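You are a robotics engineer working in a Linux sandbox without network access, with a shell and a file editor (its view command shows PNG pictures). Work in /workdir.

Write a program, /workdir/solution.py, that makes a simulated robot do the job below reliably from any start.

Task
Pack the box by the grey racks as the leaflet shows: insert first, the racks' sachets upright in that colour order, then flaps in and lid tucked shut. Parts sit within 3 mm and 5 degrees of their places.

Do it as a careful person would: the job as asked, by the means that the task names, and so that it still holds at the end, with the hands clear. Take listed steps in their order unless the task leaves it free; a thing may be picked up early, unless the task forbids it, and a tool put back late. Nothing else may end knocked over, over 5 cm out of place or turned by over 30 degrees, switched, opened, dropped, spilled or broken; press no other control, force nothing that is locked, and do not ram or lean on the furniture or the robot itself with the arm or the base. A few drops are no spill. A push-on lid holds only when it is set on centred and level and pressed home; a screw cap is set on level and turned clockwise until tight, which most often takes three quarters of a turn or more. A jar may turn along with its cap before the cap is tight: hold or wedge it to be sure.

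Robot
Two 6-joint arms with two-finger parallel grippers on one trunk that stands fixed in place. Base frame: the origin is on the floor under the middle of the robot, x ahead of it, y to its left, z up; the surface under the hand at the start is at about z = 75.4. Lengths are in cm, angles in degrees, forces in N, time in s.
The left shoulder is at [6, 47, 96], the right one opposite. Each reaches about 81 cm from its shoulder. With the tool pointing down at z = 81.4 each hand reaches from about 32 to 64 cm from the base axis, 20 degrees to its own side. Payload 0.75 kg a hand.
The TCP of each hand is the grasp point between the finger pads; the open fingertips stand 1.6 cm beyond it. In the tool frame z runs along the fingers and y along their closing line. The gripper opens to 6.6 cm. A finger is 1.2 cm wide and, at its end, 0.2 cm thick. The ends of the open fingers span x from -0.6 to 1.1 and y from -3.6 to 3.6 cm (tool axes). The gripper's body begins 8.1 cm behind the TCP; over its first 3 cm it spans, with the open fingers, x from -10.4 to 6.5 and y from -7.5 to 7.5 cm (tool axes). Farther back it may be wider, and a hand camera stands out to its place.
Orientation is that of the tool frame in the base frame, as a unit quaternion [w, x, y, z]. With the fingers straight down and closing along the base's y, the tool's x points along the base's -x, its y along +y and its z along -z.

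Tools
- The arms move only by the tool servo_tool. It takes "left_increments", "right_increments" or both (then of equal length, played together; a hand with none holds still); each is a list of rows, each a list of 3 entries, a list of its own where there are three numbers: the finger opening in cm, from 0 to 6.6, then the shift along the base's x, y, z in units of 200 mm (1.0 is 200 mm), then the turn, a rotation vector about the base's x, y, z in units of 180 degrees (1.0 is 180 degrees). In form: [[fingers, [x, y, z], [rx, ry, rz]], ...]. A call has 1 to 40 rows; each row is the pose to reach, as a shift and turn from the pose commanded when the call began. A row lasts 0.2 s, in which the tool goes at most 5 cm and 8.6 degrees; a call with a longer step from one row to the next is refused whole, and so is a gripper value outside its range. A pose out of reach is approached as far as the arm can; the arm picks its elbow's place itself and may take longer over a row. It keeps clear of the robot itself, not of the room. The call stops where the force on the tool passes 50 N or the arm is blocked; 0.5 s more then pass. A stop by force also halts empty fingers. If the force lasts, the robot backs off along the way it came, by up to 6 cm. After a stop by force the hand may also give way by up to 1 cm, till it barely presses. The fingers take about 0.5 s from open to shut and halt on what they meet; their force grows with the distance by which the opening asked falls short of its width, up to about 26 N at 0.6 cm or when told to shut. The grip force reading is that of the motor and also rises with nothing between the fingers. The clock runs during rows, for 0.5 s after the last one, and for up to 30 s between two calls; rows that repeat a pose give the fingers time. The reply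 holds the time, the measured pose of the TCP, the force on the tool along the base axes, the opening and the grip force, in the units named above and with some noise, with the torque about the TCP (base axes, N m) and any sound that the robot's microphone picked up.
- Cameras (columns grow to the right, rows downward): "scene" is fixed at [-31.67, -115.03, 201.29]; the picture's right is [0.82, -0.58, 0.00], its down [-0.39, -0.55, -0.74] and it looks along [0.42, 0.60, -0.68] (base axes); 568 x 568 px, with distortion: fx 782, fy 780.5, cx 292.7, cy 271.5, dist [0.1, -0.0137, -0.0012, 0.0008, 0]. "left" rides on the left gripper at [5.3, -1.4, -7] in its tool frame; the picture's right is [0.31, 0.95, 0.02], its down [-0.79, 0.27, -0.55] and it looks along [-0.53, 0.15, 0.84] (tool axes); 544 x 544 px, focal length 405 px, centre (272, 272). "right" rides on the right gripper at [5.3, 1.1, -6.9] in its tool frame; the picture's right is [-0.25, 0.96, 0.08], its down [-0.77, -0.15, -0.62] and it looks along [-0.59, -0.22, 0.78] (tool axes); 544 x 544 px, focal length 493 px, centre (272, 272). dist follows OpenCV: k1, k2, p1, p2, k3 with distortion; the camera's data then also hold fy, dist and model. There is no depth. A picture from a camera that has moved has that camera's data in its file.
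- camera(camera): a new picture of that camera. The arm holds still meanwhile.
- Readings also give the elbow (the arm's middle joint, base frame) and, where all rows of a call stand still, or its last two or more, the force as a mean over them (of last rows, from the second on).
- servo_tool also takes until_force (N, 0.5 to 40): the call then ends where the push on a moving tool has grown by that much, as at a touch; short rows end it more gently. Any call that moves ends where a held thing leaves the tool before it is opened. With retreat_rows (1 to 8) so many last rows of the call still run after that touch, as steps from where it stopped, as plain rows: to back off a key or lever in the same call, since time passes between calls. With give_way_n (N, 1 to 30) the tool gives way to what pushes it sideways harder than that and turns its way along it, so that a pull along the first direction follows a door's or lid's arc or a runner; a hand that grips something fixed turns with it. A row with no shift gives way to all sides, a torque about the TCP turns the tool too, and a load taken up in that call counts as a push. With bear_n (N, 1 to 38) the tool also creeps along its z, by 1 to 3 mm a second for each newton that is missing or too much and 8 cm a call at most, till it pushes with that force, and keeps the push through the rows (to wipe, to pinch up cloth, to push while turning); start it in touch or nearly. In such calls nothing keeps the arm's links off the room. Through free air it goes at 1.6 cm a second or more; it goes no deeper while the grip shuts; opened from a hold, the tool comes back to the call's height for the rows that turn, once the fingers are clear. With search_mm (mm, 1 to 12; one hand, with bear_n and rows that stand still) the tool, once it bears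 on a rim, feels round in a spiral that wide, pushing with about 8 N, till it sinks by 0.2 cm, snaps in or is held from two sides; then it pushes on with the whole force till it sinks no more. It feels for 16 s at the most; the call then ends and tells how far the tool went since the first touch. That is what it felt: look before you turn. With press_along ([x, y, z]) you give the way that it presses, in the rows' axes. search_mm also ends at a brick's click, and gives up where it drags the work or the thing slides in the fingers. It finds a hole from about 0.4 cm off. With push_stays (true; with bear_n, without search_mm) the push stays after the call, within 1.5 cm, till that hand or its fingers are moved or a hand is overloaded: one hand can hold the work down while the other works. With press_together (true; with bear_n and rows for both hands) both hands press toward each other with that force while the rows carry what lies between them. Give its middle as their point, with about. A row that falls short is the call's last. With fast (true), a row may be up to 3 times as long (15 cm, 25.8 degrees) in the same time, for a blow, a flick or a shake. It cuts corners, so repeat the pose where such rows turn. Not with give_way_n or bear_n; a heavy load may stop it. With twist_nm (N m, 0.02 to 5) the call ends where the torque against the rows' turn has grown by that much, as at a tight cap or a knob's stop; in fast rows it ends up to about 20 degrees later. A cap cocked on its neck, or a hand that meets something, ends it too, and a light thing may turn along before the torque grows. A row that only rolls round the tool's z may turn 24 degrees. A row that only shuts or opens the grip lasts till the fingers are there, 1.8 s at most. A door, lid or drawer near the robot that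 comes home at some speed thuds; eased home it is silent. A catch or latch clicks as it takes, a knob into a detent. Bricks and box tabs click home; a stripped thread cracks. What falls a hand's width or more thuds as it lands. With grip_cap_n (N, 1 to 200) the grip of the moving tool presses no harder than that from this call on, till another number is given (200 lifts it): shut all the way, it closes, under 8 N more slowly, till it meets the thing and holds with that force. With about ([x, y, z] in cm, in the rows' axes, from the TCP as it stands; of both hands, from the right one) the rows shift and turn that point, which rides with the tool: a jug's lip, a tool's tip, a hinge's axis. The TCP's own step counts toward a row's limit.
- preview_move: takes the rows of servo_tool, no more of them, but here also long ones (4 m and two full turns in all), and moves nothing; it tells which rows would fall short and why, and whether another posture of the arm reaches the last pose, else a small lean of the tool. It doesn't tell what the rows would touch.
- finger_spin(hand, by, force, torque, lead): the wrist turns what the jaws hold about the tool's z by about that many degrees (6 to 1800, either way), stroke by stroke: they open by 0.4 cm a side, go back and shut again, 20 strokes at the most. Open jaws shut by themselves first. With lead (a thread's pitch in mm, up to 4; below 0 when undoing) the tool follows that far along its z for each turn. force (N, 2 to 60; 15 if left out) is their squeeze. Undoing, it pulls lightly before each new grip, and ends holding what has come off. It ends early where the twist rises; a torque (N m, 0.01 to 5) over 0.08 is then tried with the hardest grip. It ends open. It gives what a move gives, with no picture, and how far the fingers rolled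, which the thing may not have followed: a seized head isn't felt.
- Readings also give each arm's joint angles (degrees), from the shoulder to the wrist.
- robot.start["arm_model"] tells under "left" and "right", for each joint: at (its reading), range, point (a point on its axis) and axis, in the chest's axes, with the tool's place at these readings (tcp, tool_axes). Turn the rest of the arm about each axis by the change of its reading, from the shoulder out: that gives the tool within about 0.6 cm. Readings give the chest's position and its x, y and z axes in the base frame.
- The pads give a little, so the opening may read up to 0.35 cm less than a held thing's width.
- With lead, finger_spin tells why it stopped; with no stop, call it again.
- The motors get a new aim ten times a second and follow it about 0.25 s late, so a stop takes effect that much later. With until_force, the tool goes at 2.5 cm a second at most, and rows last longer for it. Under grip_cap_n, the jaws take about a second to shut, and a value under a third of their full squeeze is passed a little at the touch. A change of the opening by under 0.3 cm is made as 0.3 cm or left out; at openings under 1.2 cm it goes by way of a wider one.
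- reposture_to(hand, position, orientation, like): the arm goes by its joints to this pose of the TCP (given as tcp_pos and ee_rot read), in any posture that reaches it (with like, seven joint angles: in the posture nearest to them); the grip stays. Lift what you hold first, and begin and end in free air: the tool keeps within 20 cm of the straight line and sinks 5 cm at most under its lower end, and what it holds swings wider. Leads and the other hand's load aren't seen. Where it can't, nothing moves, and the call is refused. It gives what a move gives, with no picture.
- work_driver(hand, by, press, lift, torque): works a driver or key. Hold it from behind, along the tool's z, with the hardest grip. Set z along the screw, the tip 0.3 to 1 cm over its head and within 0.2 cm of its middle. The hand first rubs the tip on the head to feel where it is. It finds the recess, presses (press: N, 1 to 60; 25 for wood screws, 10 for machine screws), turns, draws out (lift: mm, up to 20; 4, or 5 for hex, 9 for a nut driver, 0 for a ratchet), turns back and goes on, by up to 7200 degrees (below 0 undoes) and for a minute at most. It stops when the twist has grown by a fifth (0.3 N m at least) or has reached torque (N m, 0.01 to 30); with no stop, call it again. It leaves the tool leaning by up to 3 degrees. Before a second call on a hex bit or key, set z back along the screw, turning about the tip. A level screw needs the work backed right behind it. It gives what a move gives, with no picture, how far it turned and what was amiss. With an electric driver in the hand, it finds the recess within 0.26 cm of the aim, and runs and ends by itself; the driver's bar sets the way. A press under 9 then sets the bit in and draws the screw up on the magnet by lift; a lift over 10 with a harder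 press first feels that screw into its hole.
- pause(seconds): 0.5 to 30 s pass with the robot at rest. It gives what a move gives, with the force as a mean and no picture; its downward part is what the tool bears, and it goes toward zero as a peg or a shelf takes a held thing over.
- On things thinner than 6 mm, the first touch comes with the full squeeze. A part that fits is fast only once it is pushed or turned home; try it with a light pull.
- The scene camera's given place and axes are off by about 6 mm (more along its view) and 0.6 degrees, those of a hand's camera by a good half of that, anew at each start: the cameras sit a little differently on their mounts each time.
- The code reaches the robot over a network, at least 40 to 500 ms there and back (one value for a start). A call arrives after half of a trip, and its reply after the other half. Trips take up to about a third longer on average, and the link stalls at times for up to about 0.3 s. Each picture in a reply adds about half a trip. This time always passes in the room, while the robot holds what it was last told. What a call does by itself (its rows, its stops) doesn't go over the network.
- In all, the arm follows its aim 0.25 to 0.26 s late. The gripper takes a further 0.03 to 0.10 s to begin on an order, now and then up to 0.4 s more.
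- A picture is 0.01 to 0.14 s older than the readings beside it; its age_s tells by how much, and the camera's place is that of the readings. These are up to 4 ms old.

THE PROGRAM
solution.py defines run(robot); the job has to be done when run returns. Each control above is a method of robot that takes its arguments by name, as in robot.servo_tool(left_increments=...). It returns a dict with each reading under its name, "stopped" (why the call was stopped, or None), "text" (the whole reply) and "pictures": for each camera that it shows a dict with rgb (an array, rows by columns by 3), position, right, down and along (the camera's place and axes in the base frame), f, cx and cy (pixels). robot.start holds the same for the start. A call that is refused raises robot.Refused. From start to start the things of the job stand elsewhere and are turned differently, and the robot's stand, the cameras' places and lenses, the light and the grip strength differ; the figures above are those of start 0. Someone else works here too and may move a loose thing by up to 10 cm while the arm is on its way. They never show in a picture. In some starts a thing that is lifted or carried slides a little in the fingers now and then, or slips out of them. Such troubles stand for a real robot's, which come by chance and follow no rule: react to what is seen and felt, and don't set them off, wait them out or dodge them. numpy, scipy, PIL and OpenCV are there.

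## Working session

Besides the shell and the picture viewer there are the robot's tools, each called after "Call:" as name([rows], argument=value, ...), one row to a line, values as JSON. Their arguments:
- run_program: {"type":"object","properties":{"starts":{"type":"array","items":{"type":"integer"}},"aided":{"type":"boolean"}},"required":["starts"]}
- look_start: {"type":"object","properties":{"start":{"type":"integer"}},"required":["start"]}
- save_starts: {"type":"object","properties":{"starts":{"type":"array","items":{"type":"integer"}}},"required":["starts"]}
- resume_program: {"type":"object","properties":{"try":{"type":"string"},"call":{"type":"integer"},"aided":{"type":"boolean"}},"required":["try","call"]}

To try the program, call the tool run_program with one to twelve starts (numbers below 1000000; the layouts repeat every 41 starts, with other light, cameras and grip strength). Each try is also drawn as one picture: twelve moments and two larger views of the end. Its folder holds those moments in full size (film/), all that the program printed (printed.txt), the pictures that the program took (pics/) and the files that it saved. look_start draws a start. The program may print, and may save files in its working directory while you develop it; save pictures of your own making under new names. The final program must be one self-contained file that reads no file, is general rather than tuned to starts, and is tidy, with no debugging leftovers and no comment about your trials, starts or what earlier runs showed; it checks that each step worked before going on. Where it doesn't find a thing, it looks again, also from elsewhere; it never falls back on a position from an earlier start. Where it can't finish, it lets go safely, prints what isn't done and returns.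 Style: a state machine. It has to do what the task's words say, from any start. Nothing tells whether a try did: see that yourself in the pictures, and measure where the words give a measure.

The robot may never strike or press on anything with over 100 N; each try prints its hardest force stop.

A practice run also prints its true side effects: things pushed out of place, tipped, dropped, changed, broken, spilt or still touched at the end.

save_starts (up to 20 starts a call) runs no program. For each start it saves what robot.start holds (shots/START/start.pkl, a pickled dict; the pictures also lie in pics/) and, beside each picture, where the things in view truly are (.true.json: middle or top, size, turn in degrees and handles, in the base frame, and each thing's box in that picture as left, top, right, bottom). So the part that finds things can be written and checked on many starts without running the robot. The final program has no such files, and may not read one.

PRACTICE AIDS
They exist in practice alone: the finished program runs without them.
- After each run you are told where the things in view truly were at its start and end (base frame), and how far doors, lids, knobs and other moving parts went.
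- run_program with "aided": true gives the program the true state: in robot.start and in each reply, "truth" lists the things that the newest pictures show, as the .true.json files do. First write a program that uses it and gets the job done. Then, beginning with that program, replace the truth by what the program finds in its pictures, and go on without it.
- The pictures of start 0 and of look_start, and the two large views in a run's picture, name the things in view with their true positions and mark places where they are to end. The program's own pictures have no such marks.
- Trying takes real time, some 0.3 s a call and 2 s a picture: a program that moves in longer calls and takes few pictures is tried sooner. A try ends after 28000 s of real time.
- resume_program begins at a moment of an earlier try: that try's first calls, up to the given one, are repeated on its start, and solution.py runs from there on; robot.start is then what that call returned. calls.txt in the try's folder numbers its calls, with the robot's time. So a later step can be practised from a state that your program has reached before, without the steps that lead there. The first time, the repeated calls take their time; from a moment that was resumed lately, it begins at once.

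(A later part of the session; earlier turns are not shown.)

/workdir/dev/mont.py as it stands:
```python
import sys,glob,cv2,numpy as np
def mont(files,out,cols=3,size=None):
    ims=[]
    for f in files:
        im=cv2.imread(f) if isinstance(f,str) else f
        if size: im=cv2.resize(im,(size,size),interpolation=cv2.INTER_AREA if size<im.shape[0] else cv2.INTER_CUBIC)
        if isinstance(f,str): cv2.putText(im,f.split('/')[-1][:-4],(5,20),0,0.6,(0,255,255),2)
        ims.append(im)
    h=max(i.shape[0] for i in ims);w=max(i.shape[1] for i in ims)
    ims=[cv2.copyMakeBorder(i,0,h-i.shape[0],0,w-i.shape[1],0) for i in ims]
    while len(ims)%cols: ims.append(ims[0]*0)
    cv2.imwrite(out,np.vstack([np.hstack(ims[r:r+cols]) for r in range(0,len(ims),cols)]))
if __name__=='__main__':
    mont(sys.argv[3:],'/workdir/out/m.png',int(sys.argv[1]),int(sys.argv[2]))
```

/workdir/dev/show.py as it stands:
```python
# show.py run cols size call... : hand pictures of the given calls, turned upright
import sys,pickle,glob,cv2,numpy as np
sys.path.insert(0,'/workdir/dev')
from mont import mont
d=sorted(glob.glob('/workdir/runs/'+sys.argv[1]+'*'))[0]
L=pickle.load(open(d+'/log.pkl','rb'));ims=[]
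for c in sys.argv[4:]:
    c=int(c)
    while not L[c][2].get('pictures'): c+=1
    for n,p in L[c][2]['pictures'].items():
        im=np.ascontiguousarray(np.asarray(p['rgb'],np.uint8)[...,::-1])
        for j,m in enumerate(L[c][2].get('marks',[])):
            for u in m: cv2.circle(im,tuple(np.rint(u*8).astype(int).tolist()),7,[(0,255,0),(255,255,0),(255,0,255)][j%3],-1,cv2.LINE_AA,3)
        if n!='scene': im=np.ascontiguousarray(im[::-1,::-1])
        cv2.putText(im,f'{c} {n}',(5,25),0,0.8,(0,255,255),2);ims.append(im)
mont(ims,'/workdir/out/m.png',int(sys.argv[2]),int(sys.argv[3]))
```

```bash
cd /workdir && grep -B8 -A34 "isn't under" runs/071_start303/notes.txt | grep -v settle | cut -c1-130; grep -A30 "isn't under" runs/071_start304/notes.txt | tail -18 | grep -v settle | cut -c1-130;  grep -H TIGHT runs/06[247]*/notes.txt runs/071*/notes.txt | awk '$NF>8' | cut -c6- ; python3 dev/show.py 071_start304 3 450 56 58 83
```

```text
[40 73s]   measure box left 0.86 443 [-0.04  0.03 -0.04  0.27  0.11  0.03] -> [53.74  7.26 -7.61] z 75.02 k 0.956
[42 77s]   measure box left 0.90 164 [ 0.07 -0.06  0.05 -0.21 -0.1   0.03] -> [53.75  7.25 -7.51] z 74.93 k 0.956
[51 94s]   measure box left 0.87 416 [ 0.01 -0.17 -0.09  0.17  0.05  0.51] -> [44.04  3.81 10.58] z 74.94 k 0.955
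[52 98s] == take_insert
[54 101s]   search insert 0.79
[54 101s]   measure insert left 0.83 553 [ 0.12 -0.02  0.1   0.16  0.01  0.33] -> [ 55.41  22.59 -16.48] z 75.06 k 0.954
[56 105s]   measure insert left FAIL -> [ 55.41  22.59 -16.48] z 75.06 k 0.954
[56 105s] TROUBLE the insert isn't under the hand
[56 105s] == recover
[61 113s]   measure box left 0.87 425 [-0.06  0.02 -0.06  0.02 -0.04 -0.04] -> [43.95  3.77 10.51] z 75.07 k 0.953
[62 117s] == place_box
[62 117s] == take_insert
[64 123s]   search insert 0.81
[64 123s]   measure insert left FAIL -> [ 55.42  22.58 -16.48] z 75.07 k 0.953
[64 123s]   measure insert left 0.86 574 [ 0.05 -0.03  0.05  0.02  0.   -0.1 ] -> [ 56.53  15.57 -16.91] z 75.11 k 0.953
[66 126s]   search insert 0.81
[66 126s]   measure insert left 0.83 588 [ 0.02 -0.05  0.06  0.04  0.01 -0.13] -> [ 56.56  15.52 -17.06] z 75.07 k 0.953
[66 126s] == place_box
[66 126s] == slide_box
[66 126s]   plan left [41.  3.] 10.00
[69 134s]   measure box left 0.87 431 [-0.07  0.01 -0.09  0.13 -0.03 -0.04] -> [43.93  3.7  10.44] z 75.09 k 0.952
[71 138s]   measure box left 0.91 168 [ 0.15 -0.02 -0.11 -0.05 -0.09  0.06] -> [44.05  3.75 10.56] z 74.89 k 0.956
[80 153s]   measure box left 0.84 429 [-0.22 -0.08 -0.04  0.05 -0.11  0.14] -> [40.79  2.88 10.14] z 74.92 k 0.955
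[81 157s] == take_insert
[83 161s]   search insert 0.79
[83 161s]   measure insert left 0.83 571 [ 0.01  0.02  0.08  0.06 -0.01  0.03] -> [ 56.62  15.55 -16.97] z 74.91 k 0.955
[83 161s]   TIGHT travel left 29.29
[85 167s]   measure insert left 0.88 460 [ 0.07  0.09 -0.03  0.16  0.02  0.06] -> [ 56.64  15.58 -16.82] z 74.86 k 0.955
[89 173s]   width 5.41 5.37 pitch 20
[90 176s] == set_insert
[92 180s]   measure box right FAIL -> [40.78  2.87 10.27] z 74.86 k 0.955
[92 180s]   measure box right FAIL -> [40.78  2.87 10.27] z 74.86 k 0.955
[92 180s]   search box 0.77
[92 180s]   measure box right FAIL -> [40.78  2.87 10.27] z 74.86 k 0.955
[92 180s]   measure box right 0.79 405 [ 0.01 -0.    0.09  0.23  0.16  0.02] -> [38.91  1.46 11.18] z 74.85 k 0.955
[92 180s] TROUBLE the box has moved
[92 180s] == recover
[97 192s]   measure box right 0.79 476 [ 0.24 -0.34  0.41 -0.17 -0.19 -0.39] -> [39.17  1.45 11.15] z 74.74 k 0.958
[98 195s] == place_box
[81 145s]   measure insert left 0.88 547 [-0.   -0.02 -0.03  0.16  0.09 -0.18] -> [57.41 33.79 26.25] z 74.89 k 1.006
[83 148s]   search insert 0.83
[83 148s]   measure insert left 0.87 603 [ 0.05  0.04 -0.05  0.17  0.08 -0.03] -> [57.42 33.83 26.26] z 74.88 k 1.007
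[83 148s] == place_box
[83 148s] == take_insert
[85 150s]   search insert 0.84
[85 150s]   measure insert left 0.87 610 [-0.01 -0.03 -0.02  0.1   0.06 -0.03] -> [57.44 33.81 26.23] z 74.89 k 1.007
[87 154s]   measure insert left 0.89 476 [-0.06  0.09 -0.09  0.38  0.04  0.03] -> [57.39 33.86 26.37] z 74.88 k 1.008
[91 160s]   width 5.66 5.66 pitch 25
[92 162s] == set_insert
[94 167s]   measure box right 0.90 402 [-0.01  0.14  0.1   0.22 -0.01  0.03] -> [40.23  7.72 29.9 ] z 74.88 k 1.008
[97 175s]   held left 0.83 [-0.05  0.06 -0.02 -0.   -0.2  -0.05]
[97 175s]   measure box left 0.75 55 [-0.01  0.03 -0.02  0.08  0.06  0.01] -> [40.22  7.73 29.92] z 74.89 k 1.008
[98 175s]   held right 0.88 [-0.01 -0.02 -0.1   0.11 -0.03 -0.17]
[98 175s]   measure box right 0.88 195 [-0.03  0.02 -0.01 -0.14  0.07 -0.07] -> [40.21  7.74 29.9 ] z 74.90 k 1.008
062_start233/notes.txt:[68 142s]   TIGHT travel left 14.89
064_start258/notes.txt:[58 106s]   TIGHT travel left 16.69
071_start303/notes.txt:[83 161s]   TIGHT travel left 29.29
071_start304/notes.txt:[56 97s]   TIGHT travel left 16.53
```

View /workdir/out/m.png

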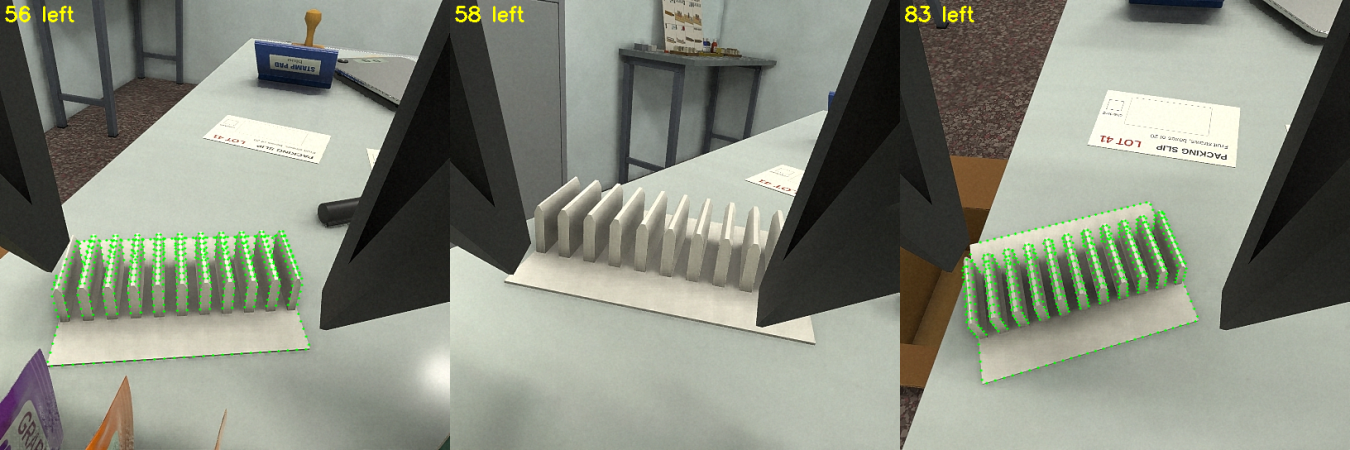

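```bash
cd /workdir && cat src/50_plan.py
```

```text
# ---------------------------------------------------------------- keeping clear
# What moves is a set of balls (x, y, z, radius); what stands is a list of rounded blocks.

FINGER_BALLS = np.array([[0.27, 0.2, 1.2, 0.5], [0.1, 0.5, 0, 0.9], [0, 0.9, -1.8, 1.5], [0, 1.5, -4.5, 2.2]])
BODY_BALLS = np.array([[0, 5.5, -9.5, 2.4], [0, -5.5, -9.5, 2.4], [0, 2, -9.3, 2.8], [0, -2, -9.3, 2.8],
                       [5.8, 0, -8.2, 2.9], [0, 0, -13.5, 4], [0, 0, -19, 4.5], [-5, 0, -12, 2.8], [-8.2, 0, -10.8, 3.1]])
PITCHES = range(20, 60, 5)
TUCK_OPENING, TUCK_AIM = 4.6, -4.72


def block(T, low, high, radius=0.0):
    return inv(T @ shift(*np.add(low, high) / 2)), np.subtract(high, low) / 2, radius


def placed(T, balls):
    return np.column_stack([apply(T, balls[:, :3]), balls[:, 3]])


def balls_at(points, radius=0.0):
    return np.insert(points, 3, radius, axis=1)


def hand_balls(opening):
    fingers = FINGER_BALLS + [0, opening / 2, 0, 0]
    return np.vstack([BODY_BALLS, fingers, fingers * [1, -1, 1, 1]])


def clearance(balls, blocks):
    """The least distance from the balls to the blocks; leading axes of balls stand for separate cases."""
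    least = np.full(balls.shape[:-2], np.inf)
    for to_block, half, radius in blocks:
        out = np.abs(apply(to_block, balls[..., :3])) - half
        distance = norm(np.maximum(out, 0)) + np.minimum(out.max(-1), 0) - radius
        least = np.minimum(least, (distance - balls[..., 3]).min(-1))
    return least


def lack(value, wanted):
    return np.maximum(wanted - value, 0) ** 2


def scaled(T, scale):
    return moved(T, (scale - 1) * T[:3, 3])


def tips_at(T, yaw, pitch, depth=0.0):
    """The tool pose that puts the middle of the fingertips this far below T's origin."""
    return T @ shift(z=-depth) @ pointing(yaw, pitch) @ shift(*-FINGERTIPS)


def finger_depth(thickness, pitch):
    """How deep the middle of the fingertips lies below the level at which a finger has grown so thick."""
    return (thickness - 0.23) / 0.43 * np.cos(np.radians(pitch + 11.5)) - 0.49 * np.sin(np.radians(pitch))


def between(A, B, step=1.5):
    by, turn = gap(A, B)
    count = int(max(norm(by) / step, norm(turn) / (5 * step))) + 1
    return [moved(A, part * by, part * turn) for part in np.arange(1, count + 1) / count]


def along(poses, step=1.5):
    return [T for A, B in zip(poses, poses[1:]) for T in between(A, B, step)]


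def lid_block(box, scale, angle):
    return block(box @ scaled(lid_pose(angle), scale), scale * np.array([-11.8, -7, -0.8]), scale * np.array([0, 7, 0.1]))


def box_balls(scale, lid_angle):
    rim = np.vstack([lattice([-BOX_X, BOX_X], np.linspace(-7, 7, 7), 2), lattice(np.linspace(-4, 4.5, 5), [-7, 7], 2),
                     lattice(np.linspace(-4, 4.5, 5), [-8.2, 8.2], 8.7)])
    lid = apply(lid_pose(lid_angle), lattice([-4, -7, -10.2], np.linspace(-7, 7, 5), 0))
    return balls_at(scale * np.vstack([rim, lid]))


class Closing:
    """The tool poses for closing a box. Places are nominal and in the box's axes."""

    RIGHT_TURN = rot_x(25) @ pointing(-15, 35)
    FLANK = (1.2, -1.15, -0.55)

    def __init__(self, box, scale):
        self.box, self.scale = box, scale
        self.line = np.clip(3 - box[1, 3], -1, 3)    # along which the two hands work against each other

    def touch(self, place, turn, point):
        """The tool pose with this turn that puts a point of the tool at the place."""
        return self.box @ shift(*self.scale * np.array(place)) @ turn @ inv(shift(*point))

    def straddle(self, hand, place, opening, lean, pitch):
        """One finger behind the other, the near one at the place, the hand leaning toward the robot."""
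        turn = rot_y(-lean) @ pointing(-90 * SIDE[hand], pitch)
        return self.touch(place, turn, (0.76, -SIDE[hand] * opening / 2, 1.6))

    def flap(self, hand, y, z):
        """Shut fingertips by the flap on the hand's own side."""
        if hand == "left":
            return self.straddle(hand, (-2.6, y + np.clip(z - 7.1, 0, 0.7), z), 0, 15, 30)
        return self.touch((-3, -y, z), self.RIGHT_TURN, (0.76, 0, 1.6))

    def flap_sweep(self, hand):
        return [self.flap(hand, y, z) for y, z in ((7.8, 7.4), (7.1, 8.0), (6.3, 7.8), (5.8, 7.2), (5.7, 6.4))]

    def hook(self, angle, radius=7.0, y=6.9):
        """The open left hand, its far finger behind the side edge of the lid at this angle."""
        turn = pointing(-90 - np.clip(yaw_of(self.box) - 5, 0, 20), 42)
        return self.touch(apply(lid_pose(angle), [-radius, y, 0]), turn, (0, 3.3, -1))

    def drawing(self, opening, lean, z=6.7, y=5.8):
        """The left hand's near finger on its flap and the far one behind the lid."""
        return self.straddle("left", (-1.4, y, z), opening, lean, 20)

    def over_lid(self, y, z):
        return self.touch((-1.5, -y, z), self.RIGHT_TURN, FINGERTIPS)

    def astride(self, x, z, lean, opening=TUCK_OPENING, aside=0.0):
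        """The right hand's near finger before the tuck flap and the far one over the lid."""
        return self.straddle("right", (x, self.line - 1.2 - aside, z), opening, lean, 38)

    def under_flap(self, angle, before=0.0, above=0.0):
        """The right hand's near finger as a ramp under the tuck flap's edge, with the lid at this angle."""
        x, _, z = apply(tuck_pose(angle, TUCK_OPEN), [-TUCK_LENGTH, 0, 0])
        return self.straddle("right", (x + 1.15 - before, self.line - 1.2, z - 1 + above), 6.6, 32, 12)

    def backstop(self, yaw, behind, aside=0.0, above=0.0):
        """The left hand's shut fingers, their flank by the lid's hinge."""
        return self.touch(LID_HINGE + (behind, self.line + aside, above), pointing(yaw, 40), self.FLANK)

    def extremes(self):
        return {"left": [self.hook(127), self.backstop(-95, 2)],
                "right": [self.flap("right", 10, 11), self.astride(-7.4, 13, 9), self.astride(-4.8, 6.6, 0)]}


class Planner:
    """Chooses where the box should stand, how it gets there and how steeply each part is held."""

    SLIDE_COST = 6

    def __init__(self, scene):
        self.arms, self.scale, self.leaflet = scene.rig.arms, scene.world.scale, scene.leaflet_block()
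        self.solid, self.standing = (scene.part_blocks(headroom) + [self.leaflet] for headroom in (0, 9))
        self.front = min(scene.where(rack)[0, 3] for rack in scene.racks.values()) - 2.5
        self.angles, self.filled = scene.angles, scene.filled()
        self.outline = box_balls(self.scale, self.angles["lid"])

    def box_grip(self, box, hand, above=0.0):
        """The tool pose that pinches the box's front wall, or a flap if sachets leave no room behind the wall."""
        side = SIDE[hand]
        if self.filled:
            flap = scaled(shift(0, side * BOX_Y, BOX_Z), self.scale) @ rot_x(side * (90 - self.angles[hand]))
            return tips_at(box @ flap, 0, 25, -1 - above)
        return tips_at(box @ scaled(shift(-5.15, side, BOX_Z), self.scale), -90 * side, 20, 2 - above)

    def strain(self, hand, poses, blocks):
        """How badly these tool poses lack reach, room or a bend in the wrist."""
        arm = self.arms[hand]
        reach, bend = min(map(arm.slack_in_reach, poses)), min(map(arm.wrist_bend, poses))
        room = clearance(np.vstack([placed(T, BODY_BALLS) for T in poses]), blocks)
        return 3 * lack(reach, 2.3) + 100 * lack(reach, 0.5) + 2 * lack(room, 2.0) + 0.15 * lack(bend, 7)

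    def pitch_for(self, hand, source, target, box):
        """The best pitch for taking a part from source to target, and its cost."""
        blocks = [self.leaflet, lid_block(box, self.scale, self.angles["lid"])]
        costs = [self.strain(hand, [tips_at(T, 0, pitch, depth) for T in (source, target) for depth in (1, -9)], blocks)
                 + ((pitch - 20) / 18) ** 2 for pitch in PITCHES]
        return PITCHES[np.argmin(costs)], min(costs)

    def backstop_yaw(self, box):
        """The more the fingers come from behind, the less the box can wedge them upward."""
        closing, best = Closing(box, self.scale), min(-108, -90 - yaw_of(box))
        return min(np.arange(best, -65, 4), key=lambda yaw: ((yaw - best) / 40) ** 2
                   + self.strain("left", [closing.backstop(yaw, 4)], [self.leaflet]))

    def slide(self, box, goal, hands):
        """The hand and the poses by which the box is best slid to the goal, and the cost."""
        by, turn = gap(box, goal)
        outline, options = self.outline, []
        wanted = min(1.5, clearance(placed(box, outline), self.solid))
        for x, y, part in itertools.product((0.5, 0, 1), (0.5, 0, 1), (0.5, 0, 1)):
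            route = [box, moved(box, by * [x, y, 0], part * turn), goal]
            way = along(route, 2)
            room = clearance(np.array([placed(T, outline) for T in way]), self.solid).min()
            options.append((3 * lack(room, wanted) + 100 * lack(room, wanted - 1.3) + 0.02 * len(way), route, way))
            if room >= wanted:
                break
        cost, route, way = min(options, key=lambda option: option[0])
        grips = {hand: [self.box_grip(T, hand) for T in [box @ shift(z=5)] + way] for hand in hands}
        strain, _, hand = min((self.strain(hand, grips[hand], [self.leaflet]), -SIDE[hand] * box[1, 3], hand) for hand in hands)
        return hand, route[1:], cost + strain

    def work_cost(self, box, stages):
        """How awkward the work is with the box here. Later stages cost at most what sliding it once more does.

        Each stage lists moves (hand, source, target in the box); closing the box follows as the last."""
        costs = [[self.pitch_for(hand, source, box @ target, box)[1] for hand, source, target in moves] for moves in stages]
        closing = sum(self.strain(hand, poses, [self.leaflet]) for hand, poses in Closing(box, self.scale).extremes().items())
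        now, *later = [max(each) + 0.1 * sum(each) for each in costs] + [0.5 * closing]
        return now + np.minimum(later, self.SLIDE_COST + 3).sum()

    def standing_cost(self, outlines):
        room = clearance(outlines, self.standing)
        return (2 * lack(room, 1.8) + 100 * lack(room, 0.5) + 0.2 * lack(clearance(outlines, [self.leaflet]), 4)
                + 0.5 * lack(outlines[..., 0].min(-1), self.front))

    def candidates(self, box, moves):
        """Poses for the box that have room and seem within reach, the likeliest first, each with its cost so far."""
        tools = [(hand, tips_at(target, 0, 35, -9)) for hand, _, target in moves]
        tools = tools or [(hand, T) for hand, poses in Closing(np.eye(4), self.scale).extremes().items() for T in poses]
        spots, found = lattice(np.arange(28, 58), np.arange(-16, 25), box[2, 3]), []
        for yaw in range(-60, 76, 5):
            cost = self.standing_cost(placed(rot_z(yaw), self.outline) + balls_at(spots)[:, None])
            cost += (yaw / 35) ** 2 + 0.03 * norm(spots - box[:3, 3])
            slacks = [self.arms[hand].slack(spots + apply(rot_z(yaw) @ T, self.arms[hand].wrist)) for hand, T in tools]
            guess = cost + 0.4 * lack(np.min(slacks, axis=0), 4.5)
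            found += [(guess[i], cost[i], pose((0, 0, yaw), spots[i])) for i in np.argsort(guess)[[0, 1, 3, 6, 10, 16, 25]]]
        return [item[1:] for item in sorted(found, key=lambda item: item[0])[:70]]

    def place_for(self, box, stages, hands, gain):
        """The hand and the route that bring the box to a good place, or None if that doesn't gain so much."""
        least = min(self.standing_cost(placed(box, self.outline)), 10) + (yaw_of(box) / 35) ** 2
        least, best = least + self.work_cost(box, stages) - gain, None
        for cost, goal in self.candidates(box, sum(stages, [])) if least > 0 else ():
            if cost < least:
                cost += self.work_cost(goal, stages)
            if cost < least:
                hand, route, more = self.slide(box, goal, hands)
                if cost + more < least:
                    least, best = cost + more, (hand, route)
        return best
```

```bash
cd /workdir && ls && wc src/*.py && cat dev/build.py && cat dev/lint.py
```

```text
dev
out
pics
runs
shots
solution.py
src
start0
    98    309   2318 src/10_geom.py
   172   1145   8136 src/20_shapes.py
   332   2076  16642 src/30_vision.py
   362   1994  17278 src/40_arms.py
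   232   1595  12035 src/50_plan.py
   363   2335  20331 src/60_scene.py
   735   4288  40769 src/70_job.py
  2294  13742 117509 total
# build.py [final] | [extra.py ...] [RUN:CALL[:STATE] ...]   (several moments: the nearest by time is taken)
import sys,glob,pickle,zlib,base64
a=sys.argv[1:];s=''.join(open(f).read() for f in sorted(glob.glob('/workdir/src/*.py')))
if a[:1]==['final']: s=''.join(l for l in s.splitlines(True) if not l.rstrip().endswith('#D'))
else:
    while a and a[0].endswith('.py'): s+='\n\n'+open(a.pop(0)).read()
    r=open('/workdir/dev/rec.py').read();R=[]
    for item in a:
        run,call,*state=item.split(':');d=glob.glob('/workdir/runs/'+run+'*')[0]
        st,b=pickle.load(open(d+'/snaps.pkl','rb'))[int(call)];t=next(r['left_joint angles']+r['right_joint angles'] for _,_,r in pickle.load(open(d+'/log.pkl','rb'))[int(call)::-1] if 'left_joint angles' in r)
        R.append((t,(state+[st])[0],base64.b64encode(zlib.compress(b))))
    if R: r=r.replace('_RESUME = None','_RESUME = %r'%R)
    s+=r
compile(s,'solution.py','exec');open('/workdir/solution.py','w').write(s)
import ast,builtins,glob,re
s=''.join(l for f in sorted(glob.glob('/workdir/src/*.py')) for l in open(f) if not l.rstrip().endswith('#D'));t=ast.parse(s)
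import symtable
top=symtable.symtable(s,'s','exec');G={x.get_name() for x in top.get_symbols() if x.is_assigned() or x.is_imported() or x.is_namespace()}
def walk(tb):
    for x in tb.get_symbols():
        if x.is_global() and x.is_referenced() and x.get_name() not in G and not hasattr(builtins,x.get_name()): print('undefined',x.get_name(),tb.get_name())
    for c in tb.get_children(): walk(c)
walk(top)
C={c.name:{n.name for n in c.body if isinstance(n,ast.FunctionDef)}|{n.attr for n in ast.walk(c) if isinstance(n,ast.Attribute) and isinstance(n.ctx,ast.Store) and ast.unparse(n.value)=='self'}|{n.id for b in c.body if isinstance(b,(ast.Assign,ast.AnnAssign)) for n in ast.walk(b) if isinstance(n,ast.Name) and isinstance(n.ctx,ast.Store)} for c in t.body if isinstance(c,ast.ClassDef)}
for c in t.body:
    for n in ast.walk(c):
        if isinstance(n,ast.Attribute):
            o=ast.unparse(n.value).split('.')[-1];k=c.name if o=='self' else {'planner()':'Planner'}.get(o,o.capitalize())
            if k in C and n.attr not in C[k].union(*[C.get(ast.unparse(b),set()) for d in t.body if isinstance(d,ast.ClassDef) and d.name==k for b in d.bases]): print('no attr',o,n.attr,n.lineno)
        if isinstance(n,ast.FunctionDef):
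            st={x.id for x in ast.walk(n) if isinstance(x,ast.Name) and isinstance(x.ctx,ast.Store)}|{a.arg for a in n.args.args};ld={x.id for x in ast.walk(n) if isinstance(x,ast.Name) and isinstance(x.ctx,ast.Load)}
            if st-ld-{'_','self'}: print('unused local',n.name,st-ld-{'_','self'})
for name in G.union(*C.values()):
    if len(re.findall(r'\b%s\b'%name,s))<2 and name!='__init__': print('unused',name)
print([(i+1,len(l)) for i,l in enumerate(s.split('\n')) if len(l)>130],len(s.split('\n')))
```

```bash
cd /workdir && cat src/50_plan.py
```

```text
# ---------------------------------------------------------------- keeping clear
# What moves is a set of balls (x, y, z, radius); what stands is a list of rounded blocks.

FINGER_BALLS = np.array([[0.27, 0.2, 1.2, 0.5], [0.1, 0.5, 0, 0.9], [0, 0.9, -1.8, 1.5], [0, 1.5, -4.5, 2.2]])
BODY_BALLS = np.array([[0, 5.5, -9.5, 2.4], [0, -5.5, -9.5, 2.4], [0, 2, -9.3, 2.8], [0, -2, -9.3, 2.8],
                       [5.8, 0, -8.2, 2.9], [0, 0, -13.5, 4], [0, 0, -19, 4.5], [-5, 0, -12, 2.8], [-8.2, 0, -10.8, 3.1]])
PITCHES = range(20, 60, 5)
TUCK_OPENING, TUCK_AIM = 4.6, -4.72


def block(T, low, high, radius=0.0):
    return inv(T @ shift(*np.add(low, high) / 2)), np.subtract(high, low) / 2, radius


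def placed(T, balls):
    return np.column_stack([apply(T, balls[:, :3]), balls[:, 3]])


def balls_at(points, radius=0.0):
    return np.insert(points, 3, radius, axis=1)


def hand_balls(opening):
    fingers = FINGER_BALLS + [0, opening / 2, 0, 0]
    return np.vstack([BODY_BALLS, fingers, fingers * [1, -1, 1, 1]])


def clearance(balls, blocks):
    """The least distance from the balls to the blocks; leading axes of balls stand for separate cases."""
    least = np.full(balls.shape[:-2], np.inf)
    for to_block, half, radius in blocks:
        out = np.abs(apply(to_block, balls[..., :3])) - half
        distance = norm(np.maximum(out, 0)) + np.minimum(out.max(-1), 0) - radius
        least = np.minimum(least, (distance - balls[..., 3]).min(-1))
    return least


def lack(value, wanted):
    return np.maximum(wanted - value, 0) ** 2


def scaled(T, scale):
    return moved(T, (scale - 1) * T[:3, 3])


def tips_at(T, yaw, pitch, depth=0.0):
    """The tool pose that puts the middle of the fingertips this far below T's origin."""
    return T @ shift(z=-depth) @ pointing(yaw, pitch) @ shift(*-FINGERTIPS)


def finger_depth(thickness, pitch):
    """How deep the middle of the fingertips lies below the level at which a finger has grown so thick."""
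    return (thickness - 0.23) / 0.43 * np.cos(np.radians(pitch + 11.5)) - 0.49 * np.sin(np.radians(pitch))


def between(A, B, step=1.5):
    by, turn = gap(A, B)
    count = int(max(norm(by) / step, norm(turn) / (5 * step))) + 1
    return [moved(A, part * by, part * turn) for part in np.arange(1, count + 1) / count]


def along(poses, step=1.5):
    return [T for A, B in zip(poses, poses[1:]) for T in between(A, B, step)]


def lid_block(box, scale, angle):
    return block(box @ scaled(lid_pose(angle), scale), scale * np.array([-11.8, -7, -0.8]), scale * np.array([0, 7, 0.1]))


def box_balls(scale, lid_angle):
    rim = np.vstack([lattice([-BOX_X, BOX_X], np.linspace(-7, 7, 7), 2), lattice(np.linspace(-4, 4.5, 5), [-7, 7], 2),
                     lattice(np.linspace(-4, 4.5, 5), [-8.2, 8.2], 8.7)])
    lid = apply(lid_pose(lid_angle), lattice([-4, -7, -10.2], np.linspace(-7, 7, 5), 0))
    return balls_at(scale * np.vstack([rim, lid]))


class Closing:
    """The tool poses for closing a box. Places are nominal and in the box's axes."""

    RIGHT_TURN = rot_x(25) @ pointing(-15, 35)
    FLANK = (1.2, -1.15, -0.55)

    def __init__(self, box, scale):
        self.box, self.scale = box, scale
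        self.line = np.clip(3 - box[1, 3], -1, 3)    # along which the two hands work against each other

    def touch(self, place, turn, point):
        """The tool pose with this turn that puts a point of the tool at the place."""
        return self.box @ shift(*self.scale * np.array(place)) @ turn @ inv(shift(*point))

    def straddle(self, hand, place, opening, lean, pitch):
        """One finger behind the other, the near one at the place, the hand leaning toward the robot."""
        turn = rot_y(-lean) @ pointing(-90 * SIDE[hand], pitch)
        return self.touch(place, turn, (0.76, -SIDE[hand] * opening / 2, 1.6))

    def flap(self, hand, y, z):
        """Shut fingertips by the flap on the hand's own side."""
        if hand == "left":
            return self.straddle(hand, (-2.6, y + np.clip(z - 7.1, 0, 0.7), z), 0, 15, 30)
        return self.touch((-3, -y, z), self.RIGHT_TURN, (0.76, 0, 1.6))

    def flap_sweep(self, hand):
        return [self.flap(hand, y, z) for y, z in ((7.8, 7.4), (7.1, 8.0), (6.3, 7.8), (5.8, 7.2), (5.7, 6.4))]

    def hook(self, angle, radius=7.0, y=6.9):
        """The open left hand, its far finger behind the side edge of the lid at this angle."""
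        turn = pointing(-90 - np.clip(yaw_of(self.box) - 5, 0, 20), 42)
        return self.touch(apply(lid_pose(angle), [-radius, y, 0]), turn, (0, 3.3, -1))

    def drawing(self, opening, lean, z=6.7, y=5.8):
        """The left hand's near finger on its flap and the far one behind the lid."""
        return self.straddle("left", (-1.4, y, z), opening, lean, 20)

    def over_lid(self, y, z):
        return self.touch((-1.5, -y, z), self.RIGHT_TURN, FINGERTIPS)

    def astride(self, x, z, lean, opening=TUCK_OPENING, aside=0.0):
        """The right hand's near finger before the tuck flap and the far one over the lid."""
        return self.straddle("right", (x, self.line - 1.2 - aside, z), opening, lean, 38)

    def under_flap(self, angle, before=0.0, above=0.0):
        """The right hand's near finger as a ramp under the tuck flap's edge, with the lid at this angle."""
        x, _, z = apply(tuck_pose(angle, TUCK_OPEN), [-TUCK_LENGTH, 0, 0])
        return self.straddle("right", (x + 1.15 - before, self.line - 1.2, z - 1 + above), 6.6, 32, 12)

    def backstop(self, yaw, behind, aside=0.0, above=0.0):
        """The left hand's shut fingers, their flank by the lid's hinge."""
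        return self.touch(LID_HINGE + (behind, self.line + aside, above), pointing(yaw, 40), self.FLANK)

    def extremes(self):
        return {"left": [self.hook(127), self.backstop(-95, 2)],
                "right": [self.flap("right", 10, 11), self.astride(-7.4, 13, 9), self.astride(-4.8, 6.6, 0)]}


class Planner:
    """Chooses where the box should stand, how it gets there and how steeply each part is held."""

    SLIDE_COST = 6

    def __init__(self, scene):
        self.arms, self.scale, self.leaflet = scene.rig.arms, scene.world.scale, scene.leaflet_block()
        self.solid, self.standing = (scene.part_blocks(headroom) + [self.leaflet] for headroom in (0, 9))
        self.front = min(scene.where(rack)[0, 3] for rack in scene.racks.values()) - 2.5
        self.angles, self.filled = scene.angles, scene.filled()
        self.outline = box_balls(self.scale, self.angles["lid"])

    def box_grip(self, box, hand, above=0.0):
        """The tool pose that pinches the box's front wall, or a flap if sachets leave no room behind the wall."""
        side = SIDE[hand]
        if self.filled:
            flap = scaled(shift(0, side * BOX_Y, BOX_Z), self.scale) @ rot_x(side * (90 - self.angles[hand]))
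            return tips_at(box @ flap, 0, 25, -1 - above)
        return tips_at(box @ scaled(shift(-5.15, side, BOX_Z), self.scale), -90 * side, 20, 2 - above)

    def strain(self, hand, poses, blocks):
        """How badly these tool poses lack reach, room or a bend in the wrist."""
        arm = self.arms[hand]
        reach, bend = min(map(arm.slack_in_reach, poses)), min(map(arm.wrist_bend, poses))
        room = clearance(np.vstack([placed(T, BODY_BALLS) for T in poses]), blocks)
        return 3 * lack(reach, 2.3) + 100 * lack(reach, 0.5) + 2 * lack(room, 2.0) + 0.15 * lack(bend, 7)

    def pitch_for(self, hand, source, target, box):
        """The best pitch for taking a part from source to target, and its cost."""
        blocks = [self.leaflet, lid_block(box, self.scale, self.angles["lid"])]
        costs = [self.strain(hand, [tips_at(T, 0, pitch, depth) for T in (source, target) for depth in (1, -9)], blocks)
                 + ((pitch - 20) / 18) ** 2 for pitch in PITCHES]
        return PITCHES[np.argmin(costs)], min(costs)

    def backstop_yaw(self, box):
        """The more the fingers come from behind, the less the box can wedge them upward."""
        closing, best = Closing(box, self.scale), min(-108, -90 - yaw_of(box))
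        return min(np.arange(best, -65, 4), key=lambda yaw: ((yaw - best) / 40) ** 2
                   + self.strain("left", [closing.backstop(yaw, 4)], [self.leaflet]))

    def slide(self, box, goal, hands):
        """The hand and the poses by which the box is best slid to the goal, and the cost."""
        by, turn = gap(box, goal)
        outline, options = self.outline, []
        wanted = min(1.5, clearance(placed(box, outline), self.solid))
        for x, y, part in itertools.product((0.5, 0, 1), (0.5, 0, 1), (0.5, 0, 1)):
            route = [box, moved(box, by * [x, y, 0], part * turn), goal]
            way = along(route, 2)
            room = clearance(np.array([placed(T, outline) for T in way]), self.solid).min()
            options.append((3 * lack(room, wanted) + 100 * lack(room, wanted - 1.3) + 0.02 * len(way), route, way))
            if room >= wanted:
                break
        cost, route, way = min(options, key=lambda option: option[0])
        grips = {hand: [self.box_grip(T, hand) for T in [box @ shift(z=5)] + way] for hand in hands}
        strain, _, hand = min((self.strain(hand, grips[hand], [self.leaflet]), -SIDE[hand] * box[1, 3], hand) for hand in hands)
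        return hand, route[1:], cost + strain

    def work_cost(self, box, stages):
        """How awkward the work is with the box here. Later stages cost at most what sliding it once more does.

        Each stage lists moves (hand, source, target in the box); closing the box follows as the last."""
        costs = [[self.pitch_for(hand, source, box @ target, box)[1] for hand, source, target in moves] for moves in stages]
        closing = sum(self.strain(hand, poses, [self.leaflet]) for hand, poses in Closing(box, self.scale).extremes().items())
        now, *later = [max(each) + 0.1 * sum(each) for each in costs] + [0.5 * closing]
        return now + np.minimum(later, self.SLIDE_COST + 3).sum()

    def standing_cost(self, outlines):
        room = clearance(outlines, self.standing)
        return (2 * lack(room, 1.8) + 100 * lack(room, 0.5) + 0.2 * lack(clearance(outlines, [self.leaflet]), 4)
                + 0.5 * lack(outlines[..., 0].min(-1), self.front))

    def candidates(self, box, moves):
        """Poses for the box that have room and seem within reach, the likeliest first, each with its cost so far."""
        tools = [(hand, tips_at(target, 0, 35, -9)) for hand, _, target in moves]
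        tools = tools or [(hand, T) for hand, poses in Closing(np.eye(4), self.scale).extremes().items() for T in poses]
        spots, found = lattice(np.arange(28, 58), np.arange(-16, 25), box[2, 3]), []
        for yaw in range(-60, 76, 5):
            cost = self.standing_cost(placed(rot_z(yaw), self.outline) + balls_at(spots)[:, None])
            cost += (yaw / 35) ** 2 + 0.03 * norm(spots - box[:3, 3])
            slacks = [self.arms[hand].slack(spots + apply(rot_z(yaw) @ T, self.arms[hand].wrist)) for hand, T in tools]
            guess = cost + 0.4 * lack(np.min(slacks, axis=0), 4.5)
            found += [(guess[i], cost[i], pose((0, 0, yaw), spots[i])) for i in np.argsort(guess)[[0, 1, 3, 6, 10, 16, 25]]]
        return [item[1:] for item in sorted(found, key=lambda item: item[0])[:70]]

    def place_for(self, box, stages, hands, gain):
        """The hand and the route that bring the box to a good place, or None if that doesn't gain so much."""
        least = min(self.standing_cost(placed(box, self.outline)), 10) + (yaw_of(box) / 35) ** 2
        least, best = least + self.work_cost(box, stages) - gain, None
        for cost, goal in self.candidates(box, sum(stages, [])) if least > 0 else ():
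            if cost < least:
                cost += self.work_cost(goal, stages)
            if cost < least:
                hand, route, more = self.slide(box, goal, hands)
                if cost + more < least:
                    least, best = cost + more, (hand, route)
        return best
```

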